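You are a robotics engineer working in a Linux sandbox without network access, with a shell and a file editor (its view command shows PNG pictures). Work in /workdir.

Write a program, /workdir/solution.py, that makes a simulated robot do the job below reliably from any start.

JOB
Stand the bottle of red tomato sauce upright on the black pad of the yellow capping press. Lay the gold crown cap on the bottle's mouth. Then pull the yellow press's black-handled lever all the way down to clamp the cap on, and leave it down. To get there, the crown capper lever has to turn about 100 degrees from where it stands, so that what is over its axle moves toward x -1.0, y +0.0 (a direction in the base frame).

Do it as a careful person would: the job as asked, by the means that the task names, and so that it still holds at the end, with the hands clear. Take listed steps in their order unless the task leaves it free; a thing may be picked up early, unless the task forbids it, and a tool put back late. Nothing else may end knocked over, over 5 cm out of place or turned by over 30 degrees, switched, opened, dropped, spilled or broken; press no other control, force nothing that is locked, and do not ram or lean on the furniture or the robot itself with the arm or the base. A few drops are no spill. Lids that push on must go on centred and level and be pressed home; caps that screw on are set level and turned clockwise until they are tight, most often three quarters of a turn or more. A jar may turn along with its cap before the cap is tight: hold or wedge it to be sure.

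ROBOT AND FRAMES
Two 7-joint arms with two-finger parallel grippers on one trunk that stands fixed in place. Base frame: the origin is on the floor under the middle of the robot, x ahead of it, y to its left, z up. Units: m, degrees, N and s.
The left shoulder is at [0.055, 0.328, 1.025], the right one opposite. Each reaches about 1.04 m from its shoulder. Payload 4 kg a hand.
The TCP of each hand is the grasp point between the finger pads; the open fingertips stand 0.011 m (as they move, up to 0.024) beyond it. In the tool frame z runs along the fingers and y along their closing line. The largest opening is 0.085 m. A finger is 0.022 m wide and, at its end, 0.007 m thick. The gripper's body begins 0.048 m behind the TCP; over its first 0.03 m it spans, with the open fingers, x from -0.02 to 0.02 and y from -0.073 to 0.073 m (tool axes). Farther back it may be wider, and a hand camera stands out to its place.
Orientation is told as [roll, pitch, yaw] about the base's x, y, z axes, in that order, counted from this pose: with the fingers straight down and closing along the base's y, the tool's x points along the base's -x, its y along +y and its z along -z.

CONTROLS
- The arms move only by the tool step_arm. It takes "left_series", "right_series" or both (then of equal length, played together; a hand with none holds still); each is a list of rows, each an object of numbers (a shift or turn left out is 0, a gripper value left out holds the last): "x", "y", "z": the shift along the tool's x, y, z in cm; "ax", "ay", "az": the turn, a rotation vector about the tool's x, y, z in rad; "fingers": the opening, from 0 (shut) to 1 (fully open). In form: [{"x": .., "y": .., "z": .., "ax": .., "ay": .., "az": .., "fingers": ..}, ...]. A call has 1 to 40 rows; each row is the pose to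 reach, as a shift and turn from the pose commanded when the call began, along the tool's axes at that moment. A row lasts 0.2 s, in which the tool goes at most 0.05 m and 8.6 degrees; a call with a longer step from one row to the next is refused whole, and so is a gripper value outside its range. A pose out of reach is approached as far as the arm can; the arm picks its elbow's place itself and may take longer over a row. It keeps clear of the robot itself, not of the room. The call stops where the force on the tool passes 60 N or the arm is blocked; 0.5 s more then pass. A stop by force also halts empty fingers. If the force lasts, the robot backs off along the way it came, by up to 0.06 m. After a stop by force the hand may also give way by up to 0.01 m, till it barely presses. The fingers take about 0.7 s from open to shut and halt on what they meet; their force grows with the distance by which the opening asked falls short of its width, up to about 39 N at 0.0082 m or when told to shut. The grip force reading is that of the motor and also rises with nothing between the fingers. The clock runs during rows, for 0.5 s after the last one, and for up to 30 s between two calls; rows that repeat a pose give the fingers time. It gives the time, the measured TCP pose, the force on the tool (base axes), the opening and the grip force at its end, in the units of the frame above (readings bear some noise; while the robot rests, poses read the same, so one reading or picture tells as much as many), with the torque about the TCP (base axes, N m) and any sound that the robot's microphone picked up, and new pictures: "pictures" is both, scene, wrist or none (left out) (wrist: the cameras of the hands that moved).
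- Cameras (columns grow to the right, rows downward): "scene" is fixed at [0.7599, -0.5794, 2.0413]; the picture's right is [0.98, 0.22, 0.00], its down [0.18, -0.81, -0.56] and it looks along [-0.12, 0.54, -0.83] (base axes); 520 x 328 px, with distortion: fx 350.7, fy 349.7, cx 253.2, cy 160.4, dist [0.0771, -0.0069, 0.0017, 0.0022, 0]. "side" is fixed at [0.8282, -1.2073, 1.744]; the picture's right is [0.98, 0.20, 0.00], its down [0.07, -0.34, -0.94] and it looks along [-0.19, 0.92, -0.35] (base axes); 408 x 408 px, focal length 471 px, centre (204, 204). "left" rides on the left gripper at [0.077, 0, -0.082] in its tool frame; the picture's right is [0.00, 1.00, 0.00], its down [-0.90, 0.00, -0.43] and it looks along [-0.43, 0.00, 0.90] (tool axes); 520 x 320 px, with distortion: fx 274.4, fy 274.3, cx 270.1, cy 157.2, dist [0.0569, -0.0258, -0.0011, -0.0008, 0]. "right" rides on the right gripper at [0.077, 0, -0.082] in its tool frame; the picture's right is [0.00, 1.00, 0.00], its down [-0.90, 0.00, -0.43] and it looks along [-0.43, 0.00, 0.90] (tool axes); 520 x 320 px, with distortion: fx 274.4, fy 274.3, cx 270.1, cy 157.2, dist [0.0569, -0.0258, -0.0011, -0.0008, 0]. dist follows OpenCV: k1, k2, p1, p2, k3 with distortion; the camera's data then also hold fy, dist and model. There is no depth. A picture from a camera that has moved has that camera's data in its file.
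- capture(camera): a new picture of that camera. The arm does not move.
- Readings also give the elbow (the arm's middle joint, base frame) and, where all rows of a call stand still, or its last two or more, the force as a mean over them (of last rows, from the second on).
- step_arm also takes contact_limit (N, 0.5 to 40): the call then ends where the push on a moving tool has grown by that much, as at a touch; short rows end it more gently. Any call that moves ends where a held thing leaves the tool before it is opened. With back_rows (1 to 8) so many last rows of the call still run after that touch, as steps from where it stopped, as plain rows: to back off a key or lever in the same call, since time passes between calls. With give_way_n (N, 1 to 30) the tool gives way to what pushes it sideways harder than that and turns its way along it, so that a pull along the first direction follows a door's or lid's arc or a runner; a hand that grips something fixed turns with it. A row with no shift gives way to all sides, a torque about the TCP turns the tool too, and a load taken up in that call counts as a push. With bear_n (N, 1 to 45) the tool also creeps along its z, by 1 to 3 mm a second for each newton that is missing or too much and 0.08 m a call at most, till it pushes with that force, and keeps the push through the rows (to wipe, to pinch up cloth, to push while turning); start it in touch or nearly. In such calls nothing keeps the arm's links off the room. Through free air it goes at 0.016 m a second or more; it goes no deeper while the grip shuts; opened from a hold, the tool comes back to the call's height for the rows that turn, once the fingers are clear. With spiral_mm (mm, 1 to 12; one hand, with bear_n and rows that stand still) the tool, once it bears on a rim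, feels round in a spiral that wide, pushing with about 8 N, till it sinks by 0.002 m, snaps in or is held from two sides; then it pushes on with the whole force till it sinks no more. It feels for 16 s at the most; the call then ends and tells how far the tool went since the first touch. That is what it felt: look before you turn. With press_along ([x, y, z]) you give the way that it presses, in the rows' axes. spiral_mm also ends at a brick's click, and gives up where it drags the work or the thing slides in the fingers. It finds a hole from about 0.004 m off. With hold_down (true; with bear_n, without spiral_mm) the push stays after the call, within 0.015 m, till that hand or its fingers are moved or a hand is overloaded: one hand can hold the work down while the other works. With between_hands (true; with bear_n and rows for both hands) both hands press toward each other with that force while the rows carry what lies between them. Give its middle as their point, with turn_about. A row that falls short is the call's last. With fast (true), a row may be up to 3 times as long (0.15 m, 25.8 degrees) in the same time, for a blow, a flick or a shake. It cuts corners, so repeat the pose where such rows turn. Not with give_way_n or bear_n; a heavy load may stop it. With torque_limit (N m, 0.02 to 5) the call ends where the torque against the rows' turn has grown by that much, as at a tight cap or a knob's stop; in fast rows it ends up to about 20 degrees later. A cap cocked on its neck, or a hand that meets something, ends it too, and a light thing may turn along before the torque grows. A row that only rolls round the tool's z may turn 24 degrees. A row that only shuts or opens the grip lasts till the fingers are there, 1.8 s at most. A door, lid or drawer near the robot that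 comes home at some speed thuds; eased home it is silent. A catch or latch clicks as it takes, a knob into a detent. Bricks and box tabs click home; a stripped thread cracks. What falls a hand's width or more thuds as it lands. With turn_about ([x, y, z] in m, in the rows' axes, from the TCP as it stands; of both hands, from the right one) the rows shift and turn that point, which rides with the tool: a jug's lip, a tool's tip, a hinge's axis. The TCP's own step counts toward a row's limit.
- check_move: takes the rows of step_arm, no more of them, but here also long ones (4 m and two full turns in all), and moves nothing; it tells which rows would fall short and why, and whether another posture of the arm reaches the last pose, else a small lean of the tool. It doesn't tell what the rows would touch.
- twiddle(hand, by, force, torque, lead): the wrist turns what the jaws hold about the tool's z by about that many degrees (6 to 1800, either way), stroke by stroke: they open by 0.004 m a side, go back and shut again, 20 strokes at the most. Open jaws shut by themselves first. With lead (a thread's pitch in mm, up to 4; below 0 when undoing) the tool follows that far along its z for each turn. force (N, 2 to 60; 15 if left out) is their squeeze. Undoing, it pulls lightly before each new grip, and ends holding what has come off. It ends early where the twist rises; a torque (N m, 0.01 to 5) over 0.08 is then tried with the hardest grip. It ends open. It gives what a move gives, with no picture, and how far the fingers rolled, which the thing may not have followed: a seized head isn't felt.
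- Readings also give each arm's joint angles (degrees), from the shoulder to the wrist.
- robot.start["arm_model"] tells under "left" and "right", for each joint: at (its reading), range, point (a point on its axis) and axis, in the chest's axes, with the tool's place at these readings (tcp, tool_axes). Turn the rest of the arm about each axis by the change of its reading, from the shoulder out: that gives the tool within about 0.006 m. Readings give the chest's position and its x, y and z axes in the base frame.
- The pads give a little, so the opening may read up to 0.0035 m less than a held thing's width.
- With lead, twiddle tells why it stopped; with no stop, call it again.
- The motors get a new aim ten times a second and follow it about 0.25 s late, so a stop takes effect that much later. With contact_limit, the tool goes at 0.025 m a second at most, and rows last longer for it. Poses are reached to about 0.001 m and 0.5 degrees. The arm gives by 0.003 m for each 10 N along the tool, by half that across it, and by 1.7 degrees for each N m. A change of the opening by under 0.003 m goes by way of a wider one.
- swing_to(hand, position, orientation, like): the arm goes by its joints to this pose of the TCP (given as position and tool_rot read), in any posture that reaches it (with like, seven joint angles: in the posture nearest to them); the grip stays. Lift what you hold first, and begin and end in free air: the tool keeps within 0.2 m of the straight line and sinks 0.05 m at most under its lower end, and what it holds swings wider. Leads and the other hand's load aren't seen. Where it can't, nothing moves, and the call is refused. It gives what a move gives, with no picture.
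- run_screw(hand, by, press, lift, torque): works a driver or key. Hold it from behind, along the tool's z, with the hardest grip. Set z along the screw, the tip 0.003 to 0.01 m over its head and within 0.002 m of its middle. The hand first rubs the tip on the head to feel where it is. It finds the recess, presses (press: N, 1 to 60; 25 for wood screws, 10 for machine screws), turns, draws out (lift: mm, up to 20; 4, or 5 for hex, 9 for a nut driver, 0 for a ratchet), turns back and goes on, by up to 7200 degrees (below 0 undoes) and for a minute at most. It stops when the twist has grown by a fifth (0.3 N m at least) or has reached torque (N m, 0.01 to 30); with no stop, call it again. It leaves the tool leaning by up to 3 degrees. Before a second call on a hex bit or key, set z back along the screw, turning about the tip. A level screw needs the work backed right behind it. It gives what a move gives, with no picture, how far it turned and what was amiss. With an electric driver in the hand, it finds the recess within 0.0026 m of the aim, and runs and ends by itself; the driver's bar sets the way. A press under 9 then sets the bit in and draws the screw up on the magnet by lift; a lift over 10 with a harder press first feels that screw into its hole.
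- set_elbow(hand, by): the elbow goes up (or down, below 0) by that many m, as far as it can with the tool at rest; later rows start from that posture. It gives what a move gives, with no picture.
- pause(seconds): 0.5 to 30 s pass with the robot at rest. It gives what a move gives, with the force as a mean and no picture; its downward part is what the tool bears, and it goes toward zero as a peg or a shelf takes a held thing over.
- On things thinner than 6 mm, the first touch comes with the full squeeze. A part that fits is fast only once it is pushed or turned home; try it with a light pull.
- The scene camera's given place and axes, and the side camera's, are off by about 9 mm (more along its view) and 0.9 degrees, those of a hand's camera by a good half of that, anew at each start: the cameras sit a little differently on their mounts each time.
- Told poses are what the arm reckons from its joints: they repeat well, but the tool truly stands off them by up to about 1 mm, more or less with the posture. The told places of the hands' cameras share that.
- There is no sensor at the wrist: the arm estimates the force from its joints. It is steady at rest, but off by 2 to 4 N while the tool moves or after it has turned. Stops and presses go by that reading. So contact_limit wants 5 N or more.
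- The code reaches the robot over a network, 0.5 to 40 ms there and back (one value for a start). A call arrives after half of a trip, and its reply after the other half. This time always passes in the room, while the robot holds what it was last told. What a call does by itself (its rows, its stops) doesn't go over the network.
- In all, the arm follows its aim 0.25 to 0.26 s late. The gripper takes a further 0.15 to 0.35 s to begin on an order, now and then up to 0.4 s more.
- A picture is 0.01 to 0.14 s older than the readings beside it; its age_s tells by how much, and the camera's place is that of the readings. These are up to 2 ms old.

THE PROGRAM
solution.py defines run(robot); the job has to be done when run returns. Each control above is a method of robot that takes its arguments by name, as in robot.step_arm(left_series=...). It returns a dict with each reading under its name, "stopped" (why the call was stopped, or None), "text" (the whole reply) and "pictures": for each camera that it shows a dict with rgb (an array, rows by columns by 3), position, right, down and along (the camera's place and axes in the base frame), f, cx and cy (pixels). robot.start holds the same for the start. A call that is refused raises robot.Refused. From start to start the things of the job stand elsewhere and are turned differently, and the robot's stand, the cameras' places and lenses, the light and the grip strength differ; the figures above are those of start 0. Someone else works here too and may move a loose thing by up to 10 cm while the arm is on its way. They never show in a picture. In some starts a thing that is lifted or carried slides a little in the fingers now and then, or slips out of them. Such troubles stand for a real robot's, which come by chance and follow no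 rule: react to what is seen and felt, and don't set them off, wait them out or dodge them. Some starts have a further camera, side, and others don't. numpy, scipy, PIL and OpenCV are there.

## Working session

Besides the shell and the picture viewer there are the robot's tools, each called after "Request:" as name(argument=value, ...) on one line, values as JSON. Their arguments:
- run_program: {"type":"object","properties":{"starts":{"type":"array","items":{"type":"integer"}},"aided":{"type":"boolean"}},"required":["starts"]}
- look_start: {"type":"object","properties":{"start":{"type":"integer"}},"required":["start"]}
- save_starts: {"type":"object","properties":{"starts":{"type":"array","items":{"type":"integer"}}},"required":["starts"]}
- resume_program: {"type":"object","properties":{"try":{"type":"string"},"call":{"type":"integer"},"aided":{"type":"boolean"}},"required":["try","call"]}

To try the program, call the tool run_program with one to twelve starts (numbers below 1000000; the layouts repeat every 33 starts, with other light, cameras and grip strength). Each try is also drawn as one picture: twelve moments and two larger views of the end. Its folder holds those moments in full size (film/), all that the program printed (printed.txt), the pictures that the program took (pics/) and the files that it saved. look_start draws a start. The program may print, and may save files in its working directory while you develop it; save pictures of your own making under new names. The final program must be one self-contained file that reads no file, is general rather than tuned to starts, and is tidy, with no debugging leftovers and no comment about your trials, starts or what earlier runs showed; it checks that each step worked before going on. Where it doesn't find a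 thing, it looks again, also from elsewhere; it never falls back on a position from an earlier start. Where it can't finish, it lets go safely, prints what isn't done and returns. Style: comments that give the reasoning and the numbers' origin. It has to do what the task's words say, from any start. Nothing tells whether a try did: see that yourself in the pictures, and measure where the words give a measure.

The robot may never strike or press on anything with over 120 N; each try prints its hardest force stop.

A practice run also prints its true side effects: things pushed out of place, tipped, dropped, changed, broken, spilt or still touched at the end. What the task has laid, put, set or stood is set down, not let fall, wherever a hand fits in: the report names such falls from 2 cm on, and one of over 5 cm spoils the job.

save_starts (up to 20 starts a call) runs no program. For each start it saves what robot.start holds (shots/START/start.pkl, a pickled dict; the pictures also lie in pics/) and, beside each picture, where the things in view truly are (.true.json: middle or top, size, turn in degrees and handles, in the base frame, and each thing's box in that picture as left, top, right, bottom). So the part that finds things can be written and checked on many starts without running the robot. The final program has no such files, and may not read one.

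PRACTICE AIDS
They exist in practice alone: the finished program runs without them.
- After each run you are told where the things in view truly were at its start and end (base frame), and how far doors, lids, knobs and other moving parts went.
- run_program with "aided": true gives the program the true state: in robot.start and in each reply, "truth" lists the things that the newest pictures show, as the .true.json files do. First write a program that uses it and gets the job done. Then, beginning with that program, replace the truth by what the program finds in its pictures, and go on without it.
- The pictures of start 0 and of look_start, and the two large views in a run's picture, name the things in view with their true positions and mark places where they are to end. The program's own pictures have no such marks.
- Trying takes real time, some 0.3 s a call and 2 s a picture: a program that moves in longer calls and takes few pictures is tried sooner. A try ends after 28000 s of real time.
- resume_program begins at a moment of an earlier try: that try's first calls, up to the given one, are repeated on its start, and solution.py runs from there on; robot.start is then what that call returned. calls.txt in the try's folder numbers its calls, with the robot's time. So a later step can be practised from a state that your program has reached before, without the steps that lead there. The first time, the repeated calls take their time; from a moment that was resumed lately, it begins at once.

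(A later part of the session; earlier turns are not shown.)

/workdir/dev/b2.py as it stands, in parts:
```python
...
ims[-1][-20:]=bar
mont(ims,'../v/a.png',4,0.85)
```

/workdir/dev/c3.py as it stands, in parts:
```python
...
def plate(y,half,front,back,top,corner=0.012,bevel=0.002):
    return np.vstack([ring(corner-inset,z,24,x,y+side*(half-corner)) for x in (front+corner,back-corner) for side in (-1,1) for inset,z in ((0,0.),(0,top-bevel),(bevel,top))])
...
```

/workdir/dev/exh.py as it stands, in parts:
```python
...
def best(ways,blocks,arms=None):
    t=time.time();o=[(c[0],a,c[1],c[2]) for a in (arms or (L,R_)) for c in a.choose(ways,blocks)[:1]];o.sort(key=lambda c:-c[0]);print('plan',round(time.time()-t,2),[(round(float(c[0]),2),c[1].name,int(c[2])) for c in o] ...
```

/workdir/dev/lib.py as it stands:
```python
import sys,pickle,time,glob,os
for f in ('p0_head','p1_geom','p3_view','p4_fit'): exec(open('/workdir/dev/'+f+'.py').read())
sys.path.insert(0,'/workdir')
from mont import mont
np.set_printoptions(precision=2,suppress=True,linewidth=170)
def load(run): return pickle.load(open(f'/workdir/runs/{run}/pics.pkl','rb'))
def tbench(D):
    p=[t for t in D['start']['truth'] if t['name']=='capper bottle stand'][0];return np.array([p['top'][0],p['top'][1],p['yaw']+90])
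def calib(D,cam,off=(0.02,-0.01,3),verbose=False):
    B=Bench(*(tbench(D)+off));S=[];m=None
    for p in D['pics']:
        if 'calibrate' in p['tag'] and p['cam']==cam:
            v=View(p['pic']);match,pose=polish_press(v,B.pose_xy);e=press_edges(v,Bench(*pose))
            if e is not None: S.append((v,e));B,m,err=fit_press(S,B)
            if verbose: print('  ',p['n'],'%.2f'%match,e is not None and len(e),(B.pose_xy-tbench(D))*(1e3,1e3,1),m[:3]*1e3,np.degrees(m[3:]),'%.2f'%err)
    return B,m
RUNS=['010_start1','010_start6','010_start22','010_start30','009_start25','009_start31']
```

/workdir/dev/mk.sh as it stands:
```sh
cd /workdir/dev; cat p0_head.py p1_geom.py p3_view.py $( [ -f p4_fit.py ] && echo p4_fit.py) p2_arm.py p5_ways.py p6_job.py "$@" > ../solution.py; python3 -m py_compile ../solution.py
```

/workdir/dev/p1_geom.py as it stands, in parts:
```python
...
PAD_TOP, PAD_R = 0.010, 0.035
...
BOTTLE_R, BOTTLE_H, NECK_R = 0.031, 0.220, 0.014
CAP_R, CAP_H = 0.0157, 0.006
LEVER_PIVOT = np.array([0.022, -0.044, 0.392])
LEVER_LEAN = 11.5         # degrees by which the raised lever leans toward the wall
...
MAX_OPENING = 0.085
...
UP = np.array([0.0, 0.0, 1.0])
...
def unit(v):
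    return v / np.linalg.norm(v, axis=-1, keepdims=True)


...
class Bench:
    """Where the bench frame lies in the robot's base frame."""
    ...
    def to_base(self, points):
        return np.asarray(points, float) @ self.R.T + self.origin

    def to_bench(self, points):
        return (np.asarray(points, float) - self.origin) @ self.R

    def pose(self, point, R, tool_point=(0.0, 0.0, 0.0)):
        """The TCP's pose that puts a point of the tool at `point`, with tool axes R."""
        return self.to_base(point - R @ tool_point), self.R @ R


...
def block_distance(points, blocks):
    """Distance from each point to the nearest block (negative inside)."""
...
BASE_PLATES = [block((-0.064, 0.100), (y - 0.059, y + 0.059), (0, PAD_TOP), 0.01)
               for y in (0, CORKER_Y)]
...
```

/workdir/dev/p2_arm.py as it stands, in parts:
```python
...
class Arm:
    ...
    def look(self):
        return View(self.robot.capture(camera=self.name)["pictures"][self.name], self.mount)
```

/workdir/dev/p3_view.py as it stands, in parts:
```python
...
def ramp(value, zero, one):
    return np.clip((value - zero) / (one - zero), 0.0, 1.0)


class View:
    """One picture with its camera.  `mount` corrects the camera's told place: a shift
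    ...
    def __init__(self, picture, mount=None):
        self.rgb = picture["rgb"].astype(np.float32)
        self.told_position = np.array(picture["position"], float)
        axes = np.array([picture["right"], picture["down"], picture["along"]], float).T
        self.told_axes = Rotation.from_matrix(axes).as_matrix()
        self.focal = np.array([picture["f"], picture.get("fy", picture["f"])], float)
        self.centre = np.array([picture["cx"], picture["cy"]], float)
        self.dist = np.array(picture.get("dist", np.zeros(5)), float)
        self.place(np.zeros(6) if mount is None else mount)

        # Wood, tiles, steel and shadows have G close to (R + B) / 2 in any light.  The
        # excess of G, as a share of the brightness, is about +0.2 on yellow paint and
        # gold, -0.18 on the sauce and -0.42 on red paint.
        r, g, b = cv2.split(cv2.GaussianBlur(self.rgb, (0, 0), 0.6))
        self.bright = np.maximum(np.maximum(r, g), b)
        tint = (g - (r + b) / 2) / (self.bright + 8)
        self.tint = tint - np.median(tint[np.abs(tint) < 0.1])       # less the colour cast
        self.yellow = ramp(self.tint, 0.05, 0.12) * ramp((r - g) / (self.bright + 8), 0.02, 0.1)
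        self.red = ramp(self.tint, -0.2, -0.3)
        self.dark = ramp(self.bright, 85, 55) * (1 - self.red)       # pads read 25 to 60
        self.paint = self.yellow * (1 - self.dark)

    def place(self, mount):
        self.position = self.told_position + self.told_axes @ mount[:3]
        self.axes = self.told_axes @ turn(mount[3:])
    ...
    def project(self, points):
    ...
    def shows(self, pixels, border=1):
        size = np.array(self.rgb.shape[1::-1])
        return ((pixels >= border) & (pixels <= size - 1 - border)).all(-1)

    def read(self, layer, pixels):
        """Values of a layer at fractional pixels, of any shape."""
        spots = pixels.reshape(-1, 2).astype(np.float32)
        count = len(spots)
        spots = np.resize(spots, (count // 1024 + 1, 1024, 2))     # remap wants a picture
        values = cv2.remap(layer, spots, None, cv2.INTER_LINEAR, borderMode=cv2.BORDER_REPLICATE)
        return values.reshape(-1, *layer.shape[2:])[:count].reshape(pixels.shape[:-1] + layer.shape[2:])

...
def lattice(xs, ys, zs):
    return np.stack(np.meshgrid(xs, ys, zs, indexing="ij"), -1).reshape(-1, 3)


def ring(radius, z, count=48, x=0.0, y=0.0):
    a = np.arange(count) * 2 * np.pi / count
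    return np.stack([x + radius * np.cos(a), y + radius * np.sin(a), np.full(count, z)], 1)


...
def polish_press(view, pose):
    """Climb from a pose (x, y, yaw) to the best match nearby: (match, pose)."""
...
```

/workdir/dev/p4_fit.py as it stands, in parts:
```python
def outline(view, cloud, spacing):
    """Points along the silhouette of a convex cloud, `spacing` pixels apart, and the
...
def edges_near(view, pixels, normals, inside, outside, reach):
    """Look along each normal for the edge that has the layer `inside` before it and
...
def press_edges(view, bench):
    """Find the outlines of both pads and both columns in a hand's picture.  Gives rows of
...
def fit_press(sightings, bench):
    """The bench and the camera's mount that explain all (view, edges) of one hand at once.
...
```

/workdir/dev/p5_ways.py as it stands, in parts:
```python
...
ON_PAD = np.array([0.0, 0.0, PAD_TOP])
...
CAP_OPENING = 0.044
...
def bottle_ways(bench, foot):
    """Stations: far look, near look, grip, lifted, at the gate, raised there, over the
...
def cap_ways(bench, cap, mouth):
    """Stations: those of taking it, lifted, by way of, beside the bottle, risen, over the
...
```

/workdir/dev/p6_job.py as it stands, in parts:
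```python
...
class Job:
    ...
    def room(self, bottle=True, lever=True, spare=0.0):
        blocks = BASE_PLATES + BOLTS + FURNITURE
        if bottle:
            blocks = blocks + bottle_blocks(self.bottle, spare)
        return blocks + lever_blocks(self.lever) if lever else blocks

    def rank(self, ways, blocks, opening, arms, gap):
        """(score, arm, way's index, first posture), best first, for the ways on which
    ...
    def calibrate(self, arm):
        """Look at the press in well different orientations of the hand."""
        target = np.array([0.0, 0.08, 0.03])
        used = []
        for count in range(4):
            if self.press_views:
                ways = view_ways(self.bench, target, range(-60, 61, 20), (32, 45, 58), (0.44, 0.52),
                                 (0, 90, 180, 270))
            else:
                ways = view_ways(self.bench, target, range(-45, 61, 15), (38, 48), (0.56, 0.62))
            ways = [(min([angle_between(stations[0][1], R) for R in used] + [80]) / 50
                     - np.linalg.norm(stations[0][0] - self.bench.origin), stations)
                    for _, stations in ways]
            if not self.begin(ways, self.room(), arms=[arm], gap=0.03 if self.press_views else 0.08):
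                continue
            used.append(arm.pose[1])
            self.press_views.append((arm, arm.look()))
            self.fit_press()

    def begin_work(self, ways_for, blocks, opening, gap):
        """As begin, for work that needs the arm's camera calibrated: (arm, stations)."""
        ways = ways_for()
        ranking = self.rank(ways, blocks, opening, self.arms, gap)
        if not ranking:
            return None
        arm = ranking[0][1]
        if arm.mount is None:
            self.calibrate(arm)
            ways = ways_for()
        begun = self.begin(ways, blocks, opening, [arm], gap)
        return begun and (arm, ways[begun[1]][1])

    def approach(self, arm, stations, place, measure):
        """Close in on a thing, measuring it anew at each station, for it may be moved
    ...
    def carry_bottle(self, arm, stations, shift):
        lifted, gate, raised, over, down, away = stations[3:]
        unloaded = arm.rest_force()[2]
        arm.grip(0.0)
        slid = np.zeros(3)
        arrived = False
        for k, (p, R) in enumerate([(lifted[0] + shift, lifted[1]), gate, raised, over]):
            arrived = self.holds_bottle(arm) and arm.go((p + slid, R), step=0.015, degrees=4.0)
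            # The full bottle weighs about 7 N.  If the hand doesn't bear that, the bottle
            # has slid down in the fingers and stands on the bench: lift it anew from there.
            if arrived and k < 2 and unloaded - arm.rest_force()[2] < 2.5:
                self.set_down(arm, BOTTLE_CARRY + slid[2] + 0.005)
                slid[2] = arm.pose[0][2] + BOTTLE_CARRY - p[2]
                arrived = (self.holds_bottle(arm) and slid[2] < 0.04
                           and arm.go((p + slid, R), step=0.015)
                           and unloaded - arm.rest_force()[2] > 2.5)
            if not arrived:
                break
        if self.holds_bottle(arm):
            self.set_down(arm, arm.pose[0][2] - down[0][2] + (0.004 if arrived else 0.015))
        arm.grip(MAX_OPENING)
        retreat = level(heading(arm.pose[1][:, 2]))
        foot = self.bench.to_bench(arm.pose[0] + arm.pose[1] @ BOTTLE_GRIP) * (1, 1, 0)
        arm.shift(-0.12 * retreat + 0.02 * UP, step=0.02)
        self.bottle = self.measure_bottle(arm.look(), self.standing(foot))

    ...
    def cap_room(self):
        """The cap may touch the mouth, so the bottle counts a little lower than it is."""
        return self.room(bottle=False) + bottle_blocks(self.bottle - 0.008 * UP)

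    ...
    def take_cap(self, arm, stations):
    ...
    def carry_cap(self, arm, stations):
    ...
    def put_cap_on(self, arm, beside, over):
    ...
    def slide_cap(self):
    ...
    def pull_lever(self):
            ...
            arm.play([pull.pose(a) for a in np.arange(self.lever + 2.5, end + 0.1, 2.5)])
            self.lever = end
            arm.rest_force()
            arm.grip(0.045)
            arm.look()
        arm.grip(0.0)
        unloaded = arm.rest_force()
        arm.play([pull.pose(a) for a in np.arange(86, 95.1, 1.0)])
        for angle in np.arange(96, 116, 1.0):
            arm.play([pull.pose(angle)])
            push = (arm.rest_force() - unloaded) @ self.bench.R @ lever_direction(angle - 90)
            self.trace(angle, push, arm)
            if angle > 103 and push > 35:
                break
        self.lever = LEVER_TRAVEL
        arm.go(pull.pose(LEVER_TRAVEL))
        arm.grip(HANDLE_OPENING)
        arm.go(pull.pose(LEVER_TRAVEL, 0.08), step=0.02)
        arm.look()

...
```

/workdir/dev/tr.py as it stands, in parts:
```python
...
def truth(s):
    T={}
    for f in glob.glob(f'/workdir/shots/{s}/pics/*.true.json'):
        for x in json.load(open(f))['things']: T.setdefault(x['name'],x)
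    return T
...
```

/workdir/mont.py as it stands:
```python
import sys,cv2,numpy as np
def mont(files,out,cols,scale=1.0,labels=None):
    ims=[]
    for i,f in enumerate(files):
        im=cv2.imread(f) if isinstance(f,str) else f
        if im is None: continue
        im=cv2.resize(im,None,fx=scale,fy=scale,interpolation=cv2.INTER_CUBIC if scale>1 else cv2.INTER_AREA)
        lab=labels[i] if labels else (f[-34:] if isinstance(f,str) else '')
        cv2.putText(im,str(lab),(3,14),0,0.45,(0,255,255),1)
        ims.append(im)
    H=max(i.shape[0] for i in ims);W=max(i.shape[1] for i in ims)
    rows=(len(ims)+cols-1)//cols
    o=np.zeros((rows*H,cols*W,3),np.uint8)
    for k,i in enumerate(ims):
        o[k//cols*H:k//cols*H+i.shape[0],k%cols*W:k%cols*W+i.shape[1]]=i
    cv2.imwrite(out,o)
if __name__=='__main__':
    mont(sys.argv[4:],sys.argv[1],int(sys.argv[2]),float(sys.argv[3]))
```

View /workdir/v/a.png

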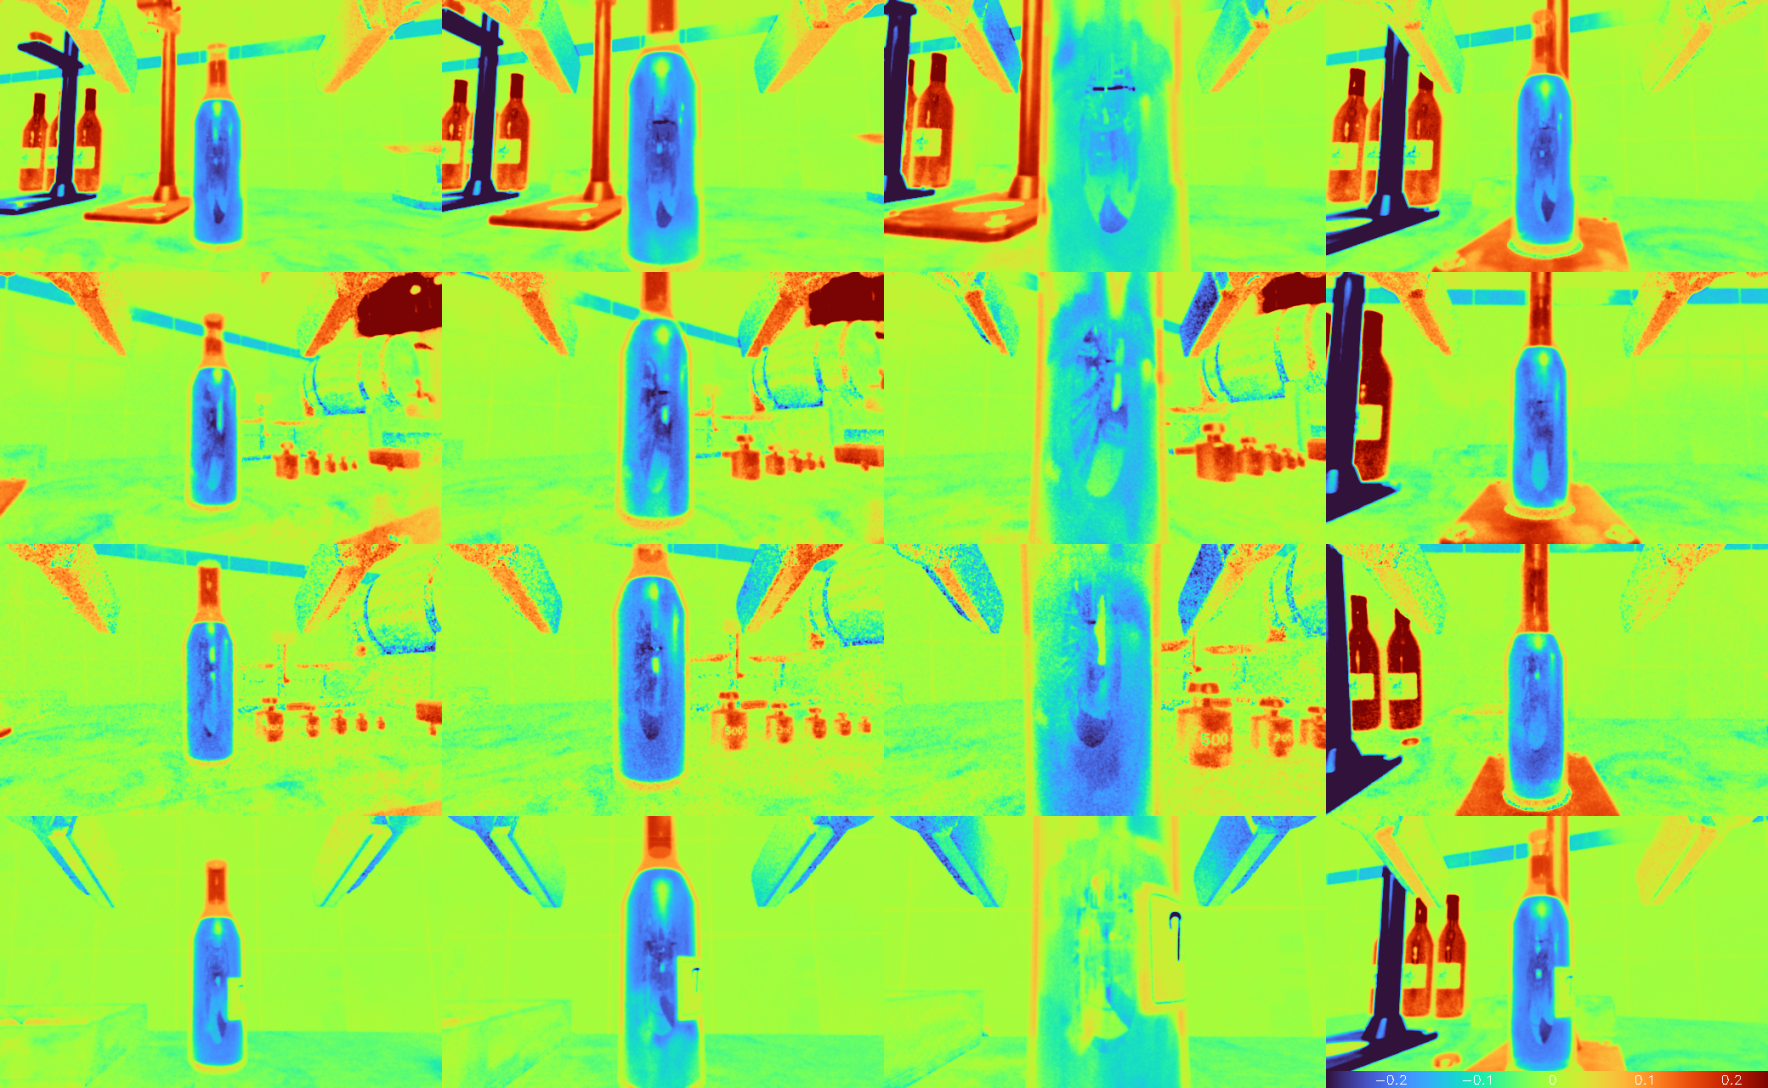

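```bash
cd /workdir/dev; python3 - <<'E'
s=open('p3_view.py').read()
s=s.replace("""        self.paint = self.yellow * (1 - self.dark)
""","""        self.paint = self.yellow * (1 - self.dark)
        self.sauce = (ramp(self.tint, -0.05, -0.10) * (r > b)        # not the blue tiles
                      * (1 - cv2.dilate(self.red, np.ones((3, 3)))))
""")
open('p3_view.py','w').write(s)
E
cat > p4b_things.py <<'E'


# ------------------------------------------------------------------ the bottle and the cap
def standing(places):
    """Places (bench frame) at the height of what lies under them: bench or base plate."""
    places = np.array(places, float) * (1, 1, 0)
    places[..., 2] = np.where(block_distance(places, BASE_PLATES) <= 0, PAD_TOP, 0.0)
    return places


def bench_grid(step):
    xs, ys = np.arange(-0.19, 0.37, step), np.arange(-0.88, 0.57, step)
    return standing(lattice(xs, ys, 0.0)).reshape(len(xs), len(ys), 3)


def in_sight(eye, points, blocks):
    """Whether no block lies between the eye and each point (bench frame)."""
    share = np.linspace(0.0, 1.0, 30)[:, None, None] ** 1.5
    return block_distance(points + share * (eye - points), blocks).min(0) > 0


def around(place, reach, step):
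    offsets = np.arange(-reach, reach + step / 2, step)
    return place + lattice(offsets, offsets, 0.0)


def facing(view, places):
    """For each place (base frame), rows of axes: toward the camera, across, up."""
    toward = unit((view.position - places) * (1, 1, 0))
    return np.stack([toward, np.cross(UP, toward), np.broadcast_to(UP, toward.shape)], -2)


def bottle_match(view, feet):
    """How well the colours fit the bottle at these feet (base frame); 1 at best."""
    def share(layer, points, unseen):
        return view.share(layer, feet[:, None] + points @ axes, unseen)

    axes = facing(view, feet)
    body = np.vstack([lattice(0.0, (-0.018, 0.0, 0.018), (0.025, 0.06, 0.1, 0.13)),
                      lattice(0.02, (-0.01, 0.01), 0.016), lattice(0.0, (-0.01, 0.01), 0.15)])
    beside = np.vstack([lattice(0.0, (-0.038, 0.038), (0.02, 0.07, 0.13)),
                        lattice(0.04, (-0.012, 0.012), 0.0), lattice(0.0, (-0.012, 0.012), 0.2)])
    neck = lattice(0.0, 0.0, (0.19, 0.2, 0.21))
    return ((share(view.sauce, body, 0.3) - share(view.sauce, beside, 0.0))
            * (0.8 + 0.2 * share(ramp(view.tint, 0.02, 0.08), neck, 0.5)))


def fit_bottle(view, bench, near):
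    """The bottle's foot (bench frame), from the sauce's outline; None if it isn't about there."""
    sauce = np.vstack([ring(r, z) for r, z in SAUCE_PROFILE])
    feet = bench.to_base(around(near, 0.024, 0.002))
    points, normals = outline(view, bench.to_base(near) + sauce, 4.0)
    pixels = view.project(feet[:, None] + points - bench.to_base(near))
    step = view.read(view.tint, pixels + 2.5 * normals) - view.read(view.tint, pixels - 2.5 * normals)
    foot = feet[np.argmax((np.clip(step, 0, 0.1) * view.shows(pixels)).mean(1))]
    inside, outside = ramp(view.tint, -0.02, -0.07), ramp(view.tint, -0.07, -0.02)
    for reach in (4, 2, 2):
        points, normals = outline(view, foot + sauce, 2.0)
        shift, fitting = pull_to_edges(view, points, normals, inside, outside, reach, (0.01, 0.01, 0.0007))
        foot = foot + shift
    return standing(bench.to_bench(foot)) if fitting > 0.4 else None


def pull_to_edges(view, points, normals, inside, outside, reach, spread):
    """The shift that lays points (base frame) on the picture's edges, held back by how far
    it is expected to go along each axis; and the share of the points that then fit."""
    pixels = view.project(points)
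    distance, clear = edges_near(view, pixels, normals, inside, outside, reach)
    if clear.sum() < 10:
        return np.zeros(3), 0.0

    def errors(shift):
        return (((view.project(points + shift) - pixels) * normals).sum(1) - distance)[clear]

    shift = least_squares(lambda s: np.r_[errors(s), s / spread], np.zeros(3), loss="cauchy",
                          f_scale=0.7, x_scale=0.001).x
    return shift, (np.abs(errors(shift)) < 1.0).sum() / max(view.shows(pixels, 6).sum(), 0.5 * len(points))


def cap_edges(view, places, flipped):
    """The cap's visible edges at these places (base frame), with their normals in the picture:
    the upper rim, the near half of the lower one and the two sloping sides."""
    lower, upper = (CAP_TOP_R, CAP_R) if flipped else (CAP_R, CAP_TOP_R)
    sides = [np.linspace((0, side * lower, 0), (0, side * upper, CAP_H), 6) for side in (-1, 1)]
    curves = [ring(upper, CAP_H, 32), np.roll(ring(lower, 0.0, 40), 9, 0)[:19]] + sides
    points = [places[:, None] + curve @ facing(view, places) for curve in curves]
    tangents = np.concatenate([unit(np.gradient(view.project(p), axis=1) + 1e-9) for p in points], 1)
    return np.concatenate(points, 1), tangents[..., ::-1] * (1, -1)


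def cap_gold(view, places):
    """Share of gold on the cap's near side; its top mirrors whatever is behind."""
    band = np.roll(ring(0.0143, CAP_H / 2, 24), 4, 0)[:9]
    return view.share(view.yellow, places[:, None] + band @ facing(view, places))


def cap_match(view, places, flipped, blur):
    """How well the picture's edges fit the cap at these places; 1 at best."""
    def contrast(offset):
        a, b = view.read(colour, pixels + offset), view.read(colour, pixels - offset)
        return np.linalg.norm(a - b, axis=-1)

    colour = cv2.GaussianBlur(np.log(view.rgb + 15), (0, 0), blur)
    points, normals = cap_edges(view, places, flipped)
    pixels = view.project(points)
    edge = contrast(1.3 * blur * normals) - contrast(1.3 * blur * normals[..., ::-1] * (1, -1))
    return (np.tanh(edge / 0.12) * view.shows(pixels)).mean(1) * (0.5 + 0.5 * cap_gold(view, places))


def fit_cap(view, bench, near, flipped=False, reach=0.014):
    """(match, middle of the cap's underside in the bench frame) for the best fit about there."""
    place = bench.to_base(near)
    pixel = np.linalg.norm(place - view.position) / view.focal[0]       # metres
    for reach, step, rises in ((reach, 0.002, (0.0,)), (0.004, 0.001, (-0.002, -0.001, 0.0, 0.001, 0.002))):
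        places = np.vstack([around(place + rise * UP, reach, step) for rise in rises])
        match = cap_match(view, places, flipped, max(0.6 * step / pixel, 0.8))
        place = places[np.argmax(match - 10 * np.abs(places[:, 2] - place[2]))]
    anywhere = np.ones_like(view.tint)
    for reach in (2, 1):
        points, normals = cap_edges(view, place[None], flipped)
        place = place + pull_to_edges(view, points[0], normals[0], anywhere, anywhere, reach, (0.005, 0.005, 0.001))[0]
    return cap_match(view, place[None], flipped, 1.0)[0], bench.to_bench(place)
E
python3 - <<'E'
s=open('/workdir/dev/p1_geom.py').read()
s=s.replace("CAP_R, CAP_H = 0.0157, 0.006\n","SAUCE_PROFILE = [(0.026, 0.007), (0.0277, 0.011), (0.0277, 0.130), (0.0255, 0.141), (0.018, 0.155)]\nCAP_R, CAP_TOP_R, CAP_H = 0.0157, 0.013, 0.006\n")
open('/workdir/dev/p1_geom.py','w').write(s)
E
sed -i "s/'p3_view','p4_fit'/'p3_view','p4_fit','p4b_things'/" lib.py
cat > b3.py <<'E'
from lib import *
rng=np.random.default_rng(0)
for r in (sys.argv[1:] or RUNS[:4]):
    D=load(r);TB=Bench(*tbench(D));C={}
    for p in D['pics']:
        if p['cam'] in('left','right') and 'sauce bottle' in p['truth'] and p['n']<110:
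            if p['cam'] not in C: C[p['cam']]=calib(D,p['cam'])
            B,m=C[p['cam']];v=View(p['pic'],m);f=standing(TB.to_bench(p['truth']['sauce bottle']['centre']))
            t=time.process_time();G=bench_grid(0.005).reshape(-1,3);M=bottle_match(v,B.to_base(G));g=G[M.argmax()];far=M[np.linalg.norm(G-f,axis=1)>0.08].max();t1=time.process_time()-t
            e=fit_bottle(v,B,f+np.r_[rng.uniform(-.015,.015,2),0]);ax=facing(v,B.to_base(f))@B.R
            print(r[9:],p['n'],p['tag'][-22:],'d=%.2f'%np.linalg.norm(v.position-B.to_base(f)),'rough %.2f (%.2f)'%(M.max(),far),(ax@(g-f)*1e3)[:2],'fine',None if e is None else (ax@(e-f)*1e3)[:2],'%.1f %.1fs'%(t1,time.process_time()-t))
E
python3 b3.py
```

```text
1 3 press/w/calibrate/look d=0.48 rough 0.82 (0.28) [-11.11  -1.57] fine None 0.2 0.2s
1 7 press/w/calibrate/look d=0.41 rough 0.73 (0.27) [-2.79  2.64] fine None 0.1 0.1s
1 12 press/w/calibrate/look d=0.40 rough 0.27 (0.27) [-721.83  -94.01] fine None 0.1 0.1s
1 20 press/w/calibrate/look d=0.40 rough 0.57 (0.30) [-9.36  6.32] fine None 0.1 0.1s
1 29 d_bottle/approach/look d=0.28 rough 0.97 (0.75) [-29.29   1.38] fine [-2.36  0.05] 0.1 0.1s
1 31 d_bottle/approach/look d=0.20 rough 0.97 (0.38) [-19.57  -1.15] fine [-0.99  0.62] 0.1 0.1s
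1 33 d_bottle/approach/look d=0.12 rough 0.65 (0.39) [-45.02  -1.57] fine None 0.1 0.1s
1 47 ttle/carry_bottle/look d=0.24 rough 0.99 (0.68) [14.58 -3.52] fine [-2.48 -0.08] 0.1 0.1s
1 59 _work/w/calibrate/look d=0.46 rough 0.93 (0.58) [4.89 1.06] fine [0.66 0.23] 0.1 0.1s
1 62 _work/w/calibrate/look d=0.48 rough 0.93 (0.63) [1.9  6.81] fine [29.1   0.78] 0.1 0.1s
1 66 _work/w/calibrate/look d=0.48 rough 0.90 (0.57) [4.3  2.55] fine [38.72  0.14] 0.1 0.1s
1 70 _work/w/calibrate/look d=0.46 rough 0.94 (0.53) [4.86 1.17] fine [2.22 0.35] 0.1 0.1s
1 79 take_cap/approach/look d=0.44 rough 0.77 (0.67) [-35.74  -4.78] fine [-4.74 -1.26] 0.1 0.1s
1 81 take_cap/approach/look d=0.40 rough 0.36 (0.36) [-137.86  -10.91] fine None 0.1 0.1s
1 83 take_cap/approach/look d=0.40 rough 0.34 (0.34) [-420.63  -33.15] fine None 0.1 0.1s
1 86 lay_cap/take_cap/look d=0.40 rough 0.33 (0.33) [300.71 -87.74] fine None 0.1 0.1s
1 91 ay_cap/put_cap_on/look d=0.35 rough 0.92 (0.32) [-10.19   4.6 ] fine [12.06 -1.93] 0.1 0.1s
1 93 ay_cap/put_cap_on/look d=0.28 rough 0.52 (0.41) [-29.91  -2.34] fine [ 3.21 -0.26] 0.1 0.1s
1 95 ay_cap/put_cap_on/look d=0.28 rough 0.60 (0.39) [-15.35   3.8 ] fine [ 3.68 -0.58] 0.1 0.1s
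1 97 ay_cap/put_cap_on/look d=0.28 rough 0.60 (0.38) [-15.35   3.8 ] fine [ 2.23 -0.31] 0.1 0.1s
1 100 ay_cap/put_cap_on/look d=0.35 rough 0.91 (0.32) [-9.81 -5.36] fine [11.27 -1.96] 0.1 0.1s
1 109 w/pull_lever/look d=0.73 rough 0.30 (0.30) [-191.59    4.33] fine None 0.1 0.1s
6 3 press/w/calibrate/look d=0.41 rough 0.29 (0.29) [ 23.56 -97.04] fine None 0.1 0.1s
6 6 press/w/calibrate/look d=0.43 rough 0.30 (0.30) [ 235.6 -376.1] fine None 0.1 0.1s
6 14 press/w/calibrate/look d=0.43 rough 0.27 (0.27) [ 810.56 -279.48] fine None 0.1 0.1s
6 21 press/w/calibrate/look d=0.46 rough 0.28 (0.28) [  61.27 -429.94] fine None 0.1 0.1s
6 29 d_bottle/approach/look d=0.29 rough 0.97 (0.75) [7.26 5.41] fine [-1.59  0.39] 0.1 0.1s
6 31 d_bottle/approach/look d=0.21 rough 0.97 (0.38) [-26.21   3.13] fine [-0.88  0.19] 0.1 0.1s
6 33 d_bottle/approach/look d=0.13 rough 0.74 (0.49) [-33.1   4.6] fine None 0.1 0.1s
6 47 ttle/carry_bottle/look d=0.25 rough 0.98 (0.78) [-35.02   4.89] fine [-3.39 -0.07] 0.1 0.1s
6 52 take_cap/approach/look d=0.33 rough 0.83 (0.66) [-23.93   7.22] fine [-4.19 -0.26] 0.1 0.1s
6 54 take_cap/approach/look d=0.28 rough 0.64 (0.59) [-49.09  10.72] fine None 0.1 0.1s
6 56 take_cap/approach/look d=0.27 rough 0.66 (0.66) [-226.26   15.23] fine [-42.64   3.14] 0.1 0.1s
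6 59 lay_cap/take_cap/look d=0.27 rough 0.72 (0.72) [-375.16   42.19] fine None 0.1 0.1s
6 68 take_cap/approach/look d=0.32 rough 0.89 (0.70) [ 4.68 -1.77] fine [-3.58 -0.12] 0.1 0.1s
6 70 take_cap/approach/look d=0.27 rough 0.67 (0.52) [-36.27   3.13] fine [2.12 0.26] 0.1 0.1s
6 72 take_cap/approach/look d=0.26 rough 0.64 (0.64) [-343.15  -29.1 ] fine [0.06 0.28] 0.1 0.1s
6 75 lay_cap/take_cap/look d=0.26 rough 0.65 (0.65) [-379.53   43.36] fine [-2.47 -0.26] 0.1 0.1s
6 80 ay_cap/put_cap_on/look d=0.35 rough 0.86 (0.42) [-25.45   1.49] fine [0.61 0.21] 0.1 0.1s
6 82 ay_cap/put_cap_on/look d=0.29 rough 0.65 (0.40) [-9.67  2.53] fine [1.86 0.2 ] 0.1 0.1s
6 84 ay_cap/put_cap_on/look d=0.28 rough 0.65 (0.45) [-14.52   3.78] fine [2.06 0.39] 0.1 0.1s
6 86 ay_cap/put_cap_on/look d=0.28 rough 0.65 (0.44) [-15.78  -1.06] fine [2.36 0.44] 0.1 0.1s
6 89 ay_cap/put_cap_on/look d=0.35 rough 0.85 (0.42) [-30.27   2.9 ] fine [-0.77  0.02] 0.1 0.1s
6 94 w/pull_lever/look d=0.65 rough 0.27 (0.27) [480.14 761.56] fine None 0.1 0.1s
6 100 w/pull_lever/look d=0.69 rough 0.30 (0.30) [-268.86   83.75] fine None 0.1 0.1s
6 105 w/pull_lever/look d=0.62 rough 0.37 (0.32) [-4.95  0.68] fine None 0.1 0.1s
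22 3 press/w/calibrate/look d=0.79 rough 0.98 (0.57) [-10.78   5.37] fine [41.55  0.73] 0.2 0.2s
22 7 press/w/calibrate/look d=0.66 rough 0.31 (0.31) [ 671.35 -196.05] fine None 0.1 0.1s
22 11 press/w/calibrate/look d=0.46 rough 0.31 (0.31) [ 329.4  -400.07] fine None 0.1 0.1s
22 15 press/w/calibrate/look d=0.66 rough 0.42 (0.42) [ 651.43 -101.39] fine None 0.1 0.1s
22 23 d_bottle/approach/look d=0.29 rough 1.00 (0.78) [14.98  5.97] fine [-1.98  0.93] 0.1 0.1s
22 25 d_bottle/approach/look d=0.21 rough 0.90 (0.56) [10.15  4.69] fine [-1.23  0.58] 0.1 0.1s
22 27 d_bottle/approach/look d=0.13 rough 0.67 (0.47) [0.48 2.18] fine None 0.1 0.1s
22 45 ttle/carry_bottle/look d=0.26 rough 1.00 (0.76) [13.01  0.86] fine [-1.95  0.61] 0.1 0.1s
22 50 d_bottle/approach/look d=0.28 rough 0.97 (0.72) [-31.91   4.64] fine [-2.61  0.19] 0.1 0.1s
22 52 d_bottle/approach/look d=0.20 rough 0.98 (0.42) [-27.09   3.37] fine [-1.25  0.17] 0.1 0.1s
22 54 d_bottle/approach/look d=0.12 rough 0.57 (0.49) [-18.79  -4.1 ] fine None 0.1 0.1s
22 68 ttle/carry_bottle/look d=0.24 rough 0.98 (0.56) [0.27 0.96] fine [-2.46  1.02] 0.1 0.1s
30 5 press/w/calibrate/look d=0.67 rough 0.92 (0.45) [ 8.16 -1.57] fine [ 2.48 -0.13] 0.2 0.2s
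30 8 press/w/calibrate/look d=0.59 rough 0.30 (0.30) [ 41.   -98.66] fine None 0.1 0.1s
30 13 press/w/calibrate/look d=0.59 rough 0.55 (0.33) [ 3.4  -0.15] fine [ 9.02 -2.37] 0.1 0.1s
30 20 press/w/calibrate/look d=0.58 rough 0.27 (0.27) [516.25 640.12] fine None 0.1 0.1s
30 27 d_bottle/approach/look d=0.28 rough 0.94 (0.72) [13.18  4.2 ] fine [-0.01 -0.28] 0.1 0.1s
30 29 d_bottle/approach/look d=0.20 rough 0.90 (0.46) [-16.58  -6.48] fine [-0.08 -0.48] 0.1 0.1s
30 31 d_bottle/approach/look d=0.12 rough 0.32 (0.31) [ 45.96 -53.81] fine None 0.1 0.1s
30 45 ttle/carry_bottle/look d=0.24 rough 0.93 (0.57) [-28.1   -6.09] fine [-1.29 -0.16] 0.1 0.1s
30 49 d_bottle/approach/look d=0.28 rough 0.91 (0.69) [ 6.74 -7.02] fine [-1.51 -1.02] 0.1 0.1s
30 51 d_bottle/approach/look d=0.20 rough 0.90 (0.47) [-8.78 -4.2 ] fine [-1.17 -0.22] 0.1 0.1s
30 53 d_bottle/approach/look d=0.12 rough 0.60 (0.47) [-60.25 -17.27] fine None 0.1 0.1s
30 67 ttle/carry_bottle/look d=0.23 rough 0.91 (0.54) [ 2.33 -4.61] fine [-1.04 -1.55] 0.1 0.1s
30 70 d_bottle/approach/look d=0.27 rough 0.93 (0.67) [ 6.73 -7.02] fine [-1.58 -1.49] 0.1 0.1s
30 72 d_bottle/approach/look d=0.20 rough 0.89 (0.50) [-31.12  -3.44] fine [-1.87 -1.08] 0.1 0.1s
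30 74 d_bottle/approach/look d=0.12 rough 0.64 (0.45) [-62.56 -21.64] fine None 0.1 0.1s
30 88 ttle/carry_bottle/look d=0.23 rough 0.92 (0.54) [-7.88 -3.79] fine [-0.82 -0.96] 0.1 0.1s
30 91 d_bottle/approach/look d=0.28 rough 0.92 (0.70) [ 7.7  -6.74] fine [-1.38 -0.98] 0.1 0.1s
30 93 d_bottle/approach/look d=0.20 rough 0.90 (0.49) [-27.78   1.2 ] fine [-1.64 -0.67] 0.1 0.1s
30 95 d_bottle/approach/look d=0.12 rough 0.62 (0.45) [-59.19 -17.33] fine None 0.1 0.1s
30 109 ttle/carry_bottle/look d=0.23 rough 0.92 (0.54) [-20.    -3.53] fine [-1.14 -0.55] 0.1 0.1s
```

```bash
cd /workdir/dev; cat > b4.py <<'E'
from lib import *
ims=[];R=[]
sauce=np.vstack([ring(r,z) for r,z in SAUCE_PROFILE])
for r,ns in (('010_start1',(3,7,29,31,47,62,66,91)),('010_start6',(29,31,47,80)),('010_start22',(3,23,25,45)),('010_start30',(5,27,29,45))):
    D=load(r);TB=Bench(*tbench(D));C={}
    for p in D['pics']:
        if p['n'] in ns:
            if p['cam'] not in C: C[p['cam']]=calib(D,p['cam'])
            B,m=C[p['cam']];v=View(p['pic'],m);f=B.to_base(standing(TB.to_bench(p['truth']['sauce bottle']['centre'])))
            P,N=outline(v,f+sauce,2.0);px=v.project(P);d,ok=edges_near(v,px,N,ramp(v.tint,-.02,-.07),ramp(v.tint,-.07,-.02),3)
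            dist=np.linalg.norm(P-v.position,axis=1)/v.focal[0]*1e3
            if 'stand_b' in p['tag']: R.append(np.c_[(P-f)[:,2]*1e3,d*dist,np.abs(N[:,0])][ok])
            ax=facing(v,f);up=unit(np.cross(v.position-f-0.08*UP,ax[1]));up*=np.sign(up[2])
            u,z=np.meshgrid(np.arange(-0.045,0.045,0.0005),np.arange(0.11,-0.11,-0.0005))
            W=f+0.08*UP+u[...,None]*ax[1]+z[...,None]*up;PX=v.project(W)
            im=v.read(v.rgb,PX)[...,::-1].astype(np.uint8).copy()
            from scipy.spatial import cKDTree
            T=cKDTree(PX.reshape(-1,2))
            for q,c in [(px[::2],(255,255,0)),((px+d[:,None]*N)[ok],(255,0,255))]:
                i=T.query(q)[1];im.reshape(-1,3)[i]=c
            ims.append(im)
mont(ims,'../v/a.png',10,1.05)
R=np.vstack(R)
for lo,hi in ((6,7.5),(7.5,11.1),(11.1,40),(40,80),(80,125),(125,133),(133,139),(139,143),(143,149),(149,154.9),(154.9,156)):
    k=(R[:,0]>=lo)&(R[:,0]<hi);print(lo,hi,k.sum(),np.percentile(R[k,1],(25,50,75)))
E
python3 b4.py
```

```text
6 7.5 330 [-0.51  0.02  0.78]
7.5 11.1 74 [-1.01 -0.38  0.55]
11.1 40 404 [-0.23  0.3   0.83]
40 80 522 [-0.51  0.32  1.55]
80 125 664 [-0.65 -0.3   0.16]
125 133 123 [-0.7  -0.43  0.02]
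133 139 88 [-1.   -0.63 -0.23]
139 143 76 [-1.88 -1.42 -0.79]
143 149 97 [-1.32 -0.81 -0.16]
149 154.9 93 [-0.79 -0.42  0.24]
154.9 156 267 [-1.65 -1.34 -1.02]
```

View /workdir/v/a.png

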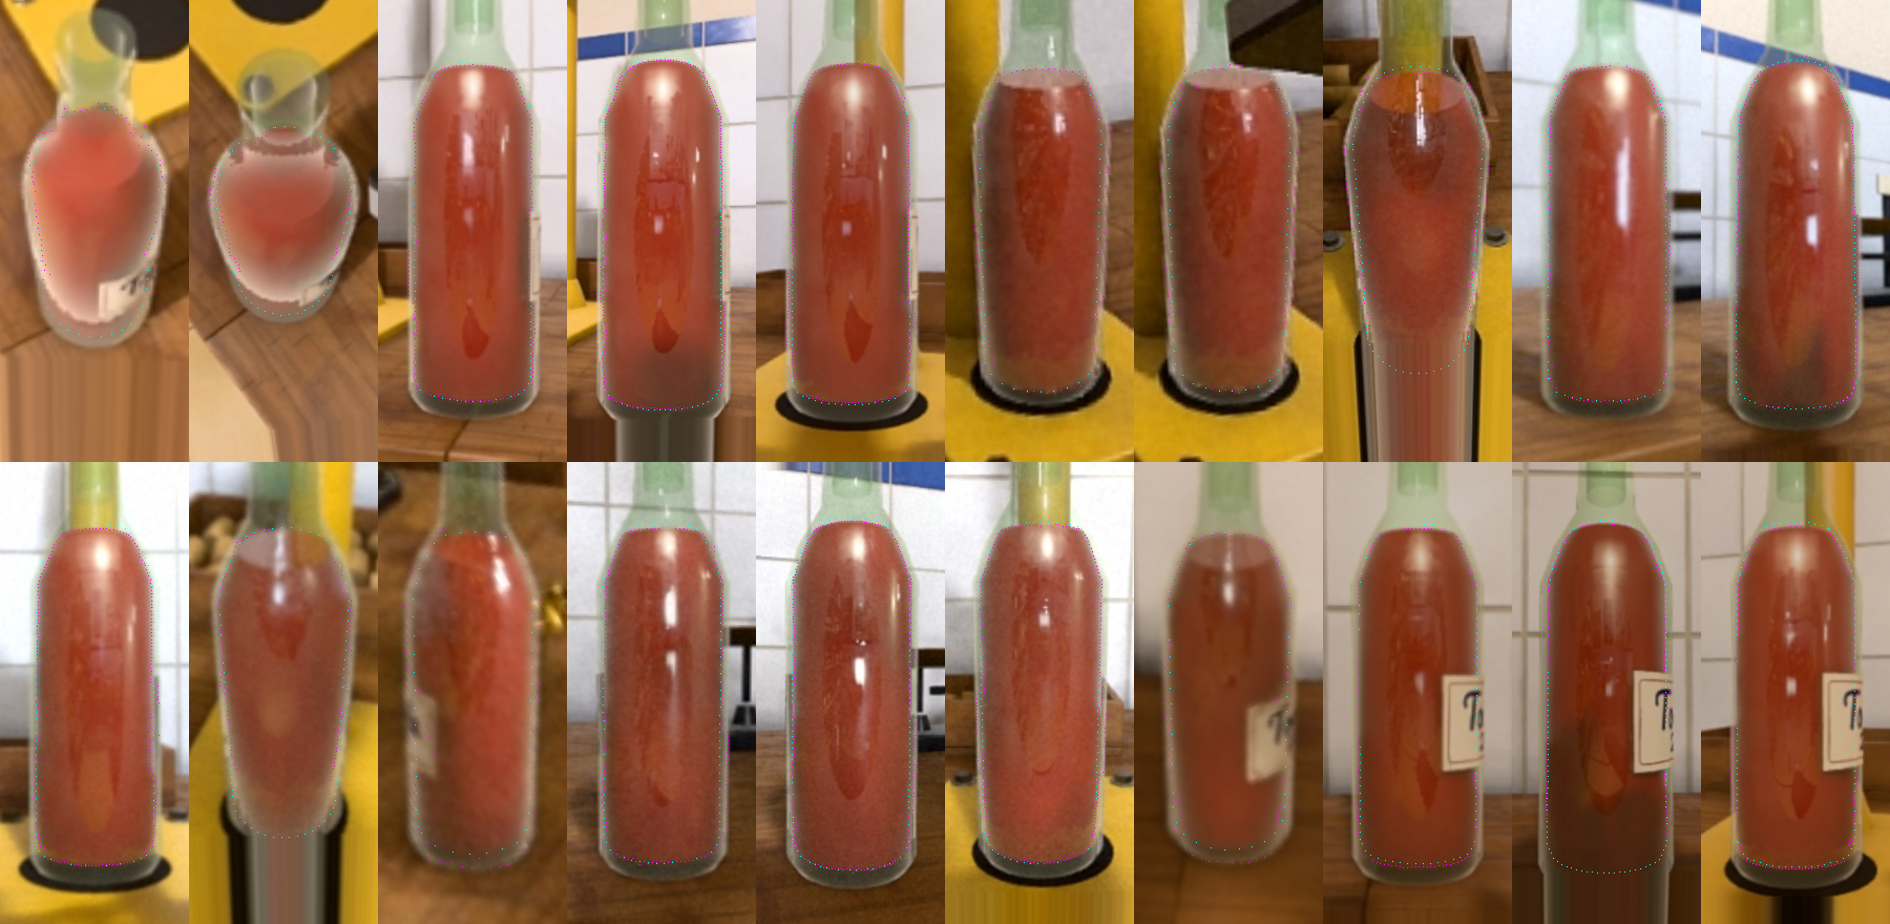

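```bash
cd /workdir/dev; python3 - <<'E'
s=open('p1_geom.py').read()
s=s.replace("[(0.026, 0.007), (0.0277, 0.011), (0.0277, 0.130), (0.0255, 0.141), (0.018, 0.155)]","[(0.0258, 0.007), (0.0274, 0.011), (0.0274, 0.130), (0.0243, 0.141), (0.018, 0.1538)]")
open('p1_geom.py','w').write(s)
s=open('p6_job.py').read()
s=s.replace("""            used.append(arm.pose[1])
            self.press_views.append((arm, arm.look()))
            self.fit_press()
""","""            used.append(arm.pose[1])
            view = arm.look()
            edges = press_edges(view, Bench(*polish_press(view, self.bench.pose_xy)[1]))
            if edges is not None:
                sightings.append((view, edges))
                self.press_views.append(view)
                self.bench, arm.mount, error = fit_press(sightings, self.bench)
                arm.bench = self.bench
""").replace("        used = []\n","        used, sightings = [], []\n").replace("view = arm.look()\n            edges","arm.mount = None\n            view = arm.look()\n            edges")
s=s.replace("            self.calibrate(arm)\n            ways = ways_for()\n","            self.calibrate(arm)\n        self.bench = arm.bench\n        ways = ways_for()\n")
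s=s.replace("""        for angle in np.arange(96, 116, 1.0):""","""        for angle in np.arange(96, 116, 0.75):""").replace("if angle > 103 and push > 35:","if arm.stopped or (angle > 105.5 and push > 28):")
s=s.replace("self.standing(foot)","standing(foot)")
open('p6_job.py','w').write(s)
E
sed -i 's/p4_fit.py) p2_arm/p4_fit.py) p4b_things.py p2_arm/' mk.sh
cat > dev_tol.py <<'E'
def tb(self,name,dz):
    t=LOG.truth[name];q=LOG.truth['capper bottle stand'];p=Bench(q['top'][0],q['top'][1],q['yaw']+90).to_bench(t['centre'])-dz*UP
    if t.get('tilt',0)>3: print('   TILT',name,t['tilt'],p)
    p[2]=min((0,PAD_TOP,PAD_TOP+BOTTLE_H),key=lambda z:abs(z-p[2]));return p
OFFS={}
def stand_bottle(self):
    global ON_PAD
    key=tuple(LOG.truth['capper bottle stand']['top'][:2]);self.off=np.array(OFFS[key])*1e-3;print('offsets',self.off)
    self.search_bottle()
    arm,stations=self.begin_work(lambda: bottle_ways(self.bench,self.bottle),self.room(bottle=False),MAX_OPENING,0.004)
    shift=self.approach(arm,stations[:3],self.bottle,self.measure_bottle)
    o=self.bench.R@np.r_[self.off[:2],0]
    stations=stations[:6]+[(p+o,R) for p,R in stations[6:]]
    self.carry_bottle(arm,stations,shift)
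Job.stand_bottle=stand_bottle
def lay_cap(self):
    for _ in range(4):
        if self.cap is None: self.search_cap()
        if self.cap[2]>0.1: return
        mouth=self.bottle+BOTTLE_H*UP
        direct=self.rank(cap_ways(self.bench,self.cap,mouth),self.cap_room(),CAP_OPENING,self.arms,0.002)
        if not direct and self.slide_cap(): continue
        arm,stations=self.begin_work(lambda: cap_ways(self.bench,self.cap,mouth),self.cap_room(),CAP_OPENING,0.002)
        if self.take_cap(arm,stations) and self.carry_cap(arm,stations[4:7]):
            self.put_cap_on(arm,stations[6],(stations[7][0]+self.bench.R@np.r_[self.off[2:],0],stations[7][1]))
Job.lay_cap=lay_cap
E
python3 - <<'E'
import pickle
o={0:(0,0,0,4),1:(0,0,-7,0),5:(0,5,0,0),6:(-9,0,0,0),18:(0,-3,0,-3),20:(0,0,0,10)}
import glob,json
L=''
for s,v in o.items():
    T=json.load(open(f'/workdir/shots/{s}/pics/000_scene.true.json'))
    T=T if isinstance(T,list) else T.get('things',T)
    p=[t for t in T if t['name']=='capper bottle stand'][0]
    L+=f"OFFS[{tuple(p['top'][:2])}]={v}\n"
open('/workdir/dev/dev_tol.py','a').write(L);print(L)
E
sed -i -e '/^def fit_press/,/^Job.fit_press/d' dev_truth.py; sh mk.sh dev_log.py dev_truth.py dev_tol.py
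```

```text
OFFS[(0.786, -0.09)]=(0, 0, 0, 4)
OFFS[(0.81, -0.089)]=(0, 0, -7, 0)
OFFS[(0.786, 0.11)]=(0, 5, 0, 0)
OFFS[(0.56, -0.686)]=(-9, 0, 0, 0)
OFFS[(0.736, -0.04)]=(0, -3, 0, -3)
OFFS[(0.686, 0.56)]=(0, 0, 0, 10)
```

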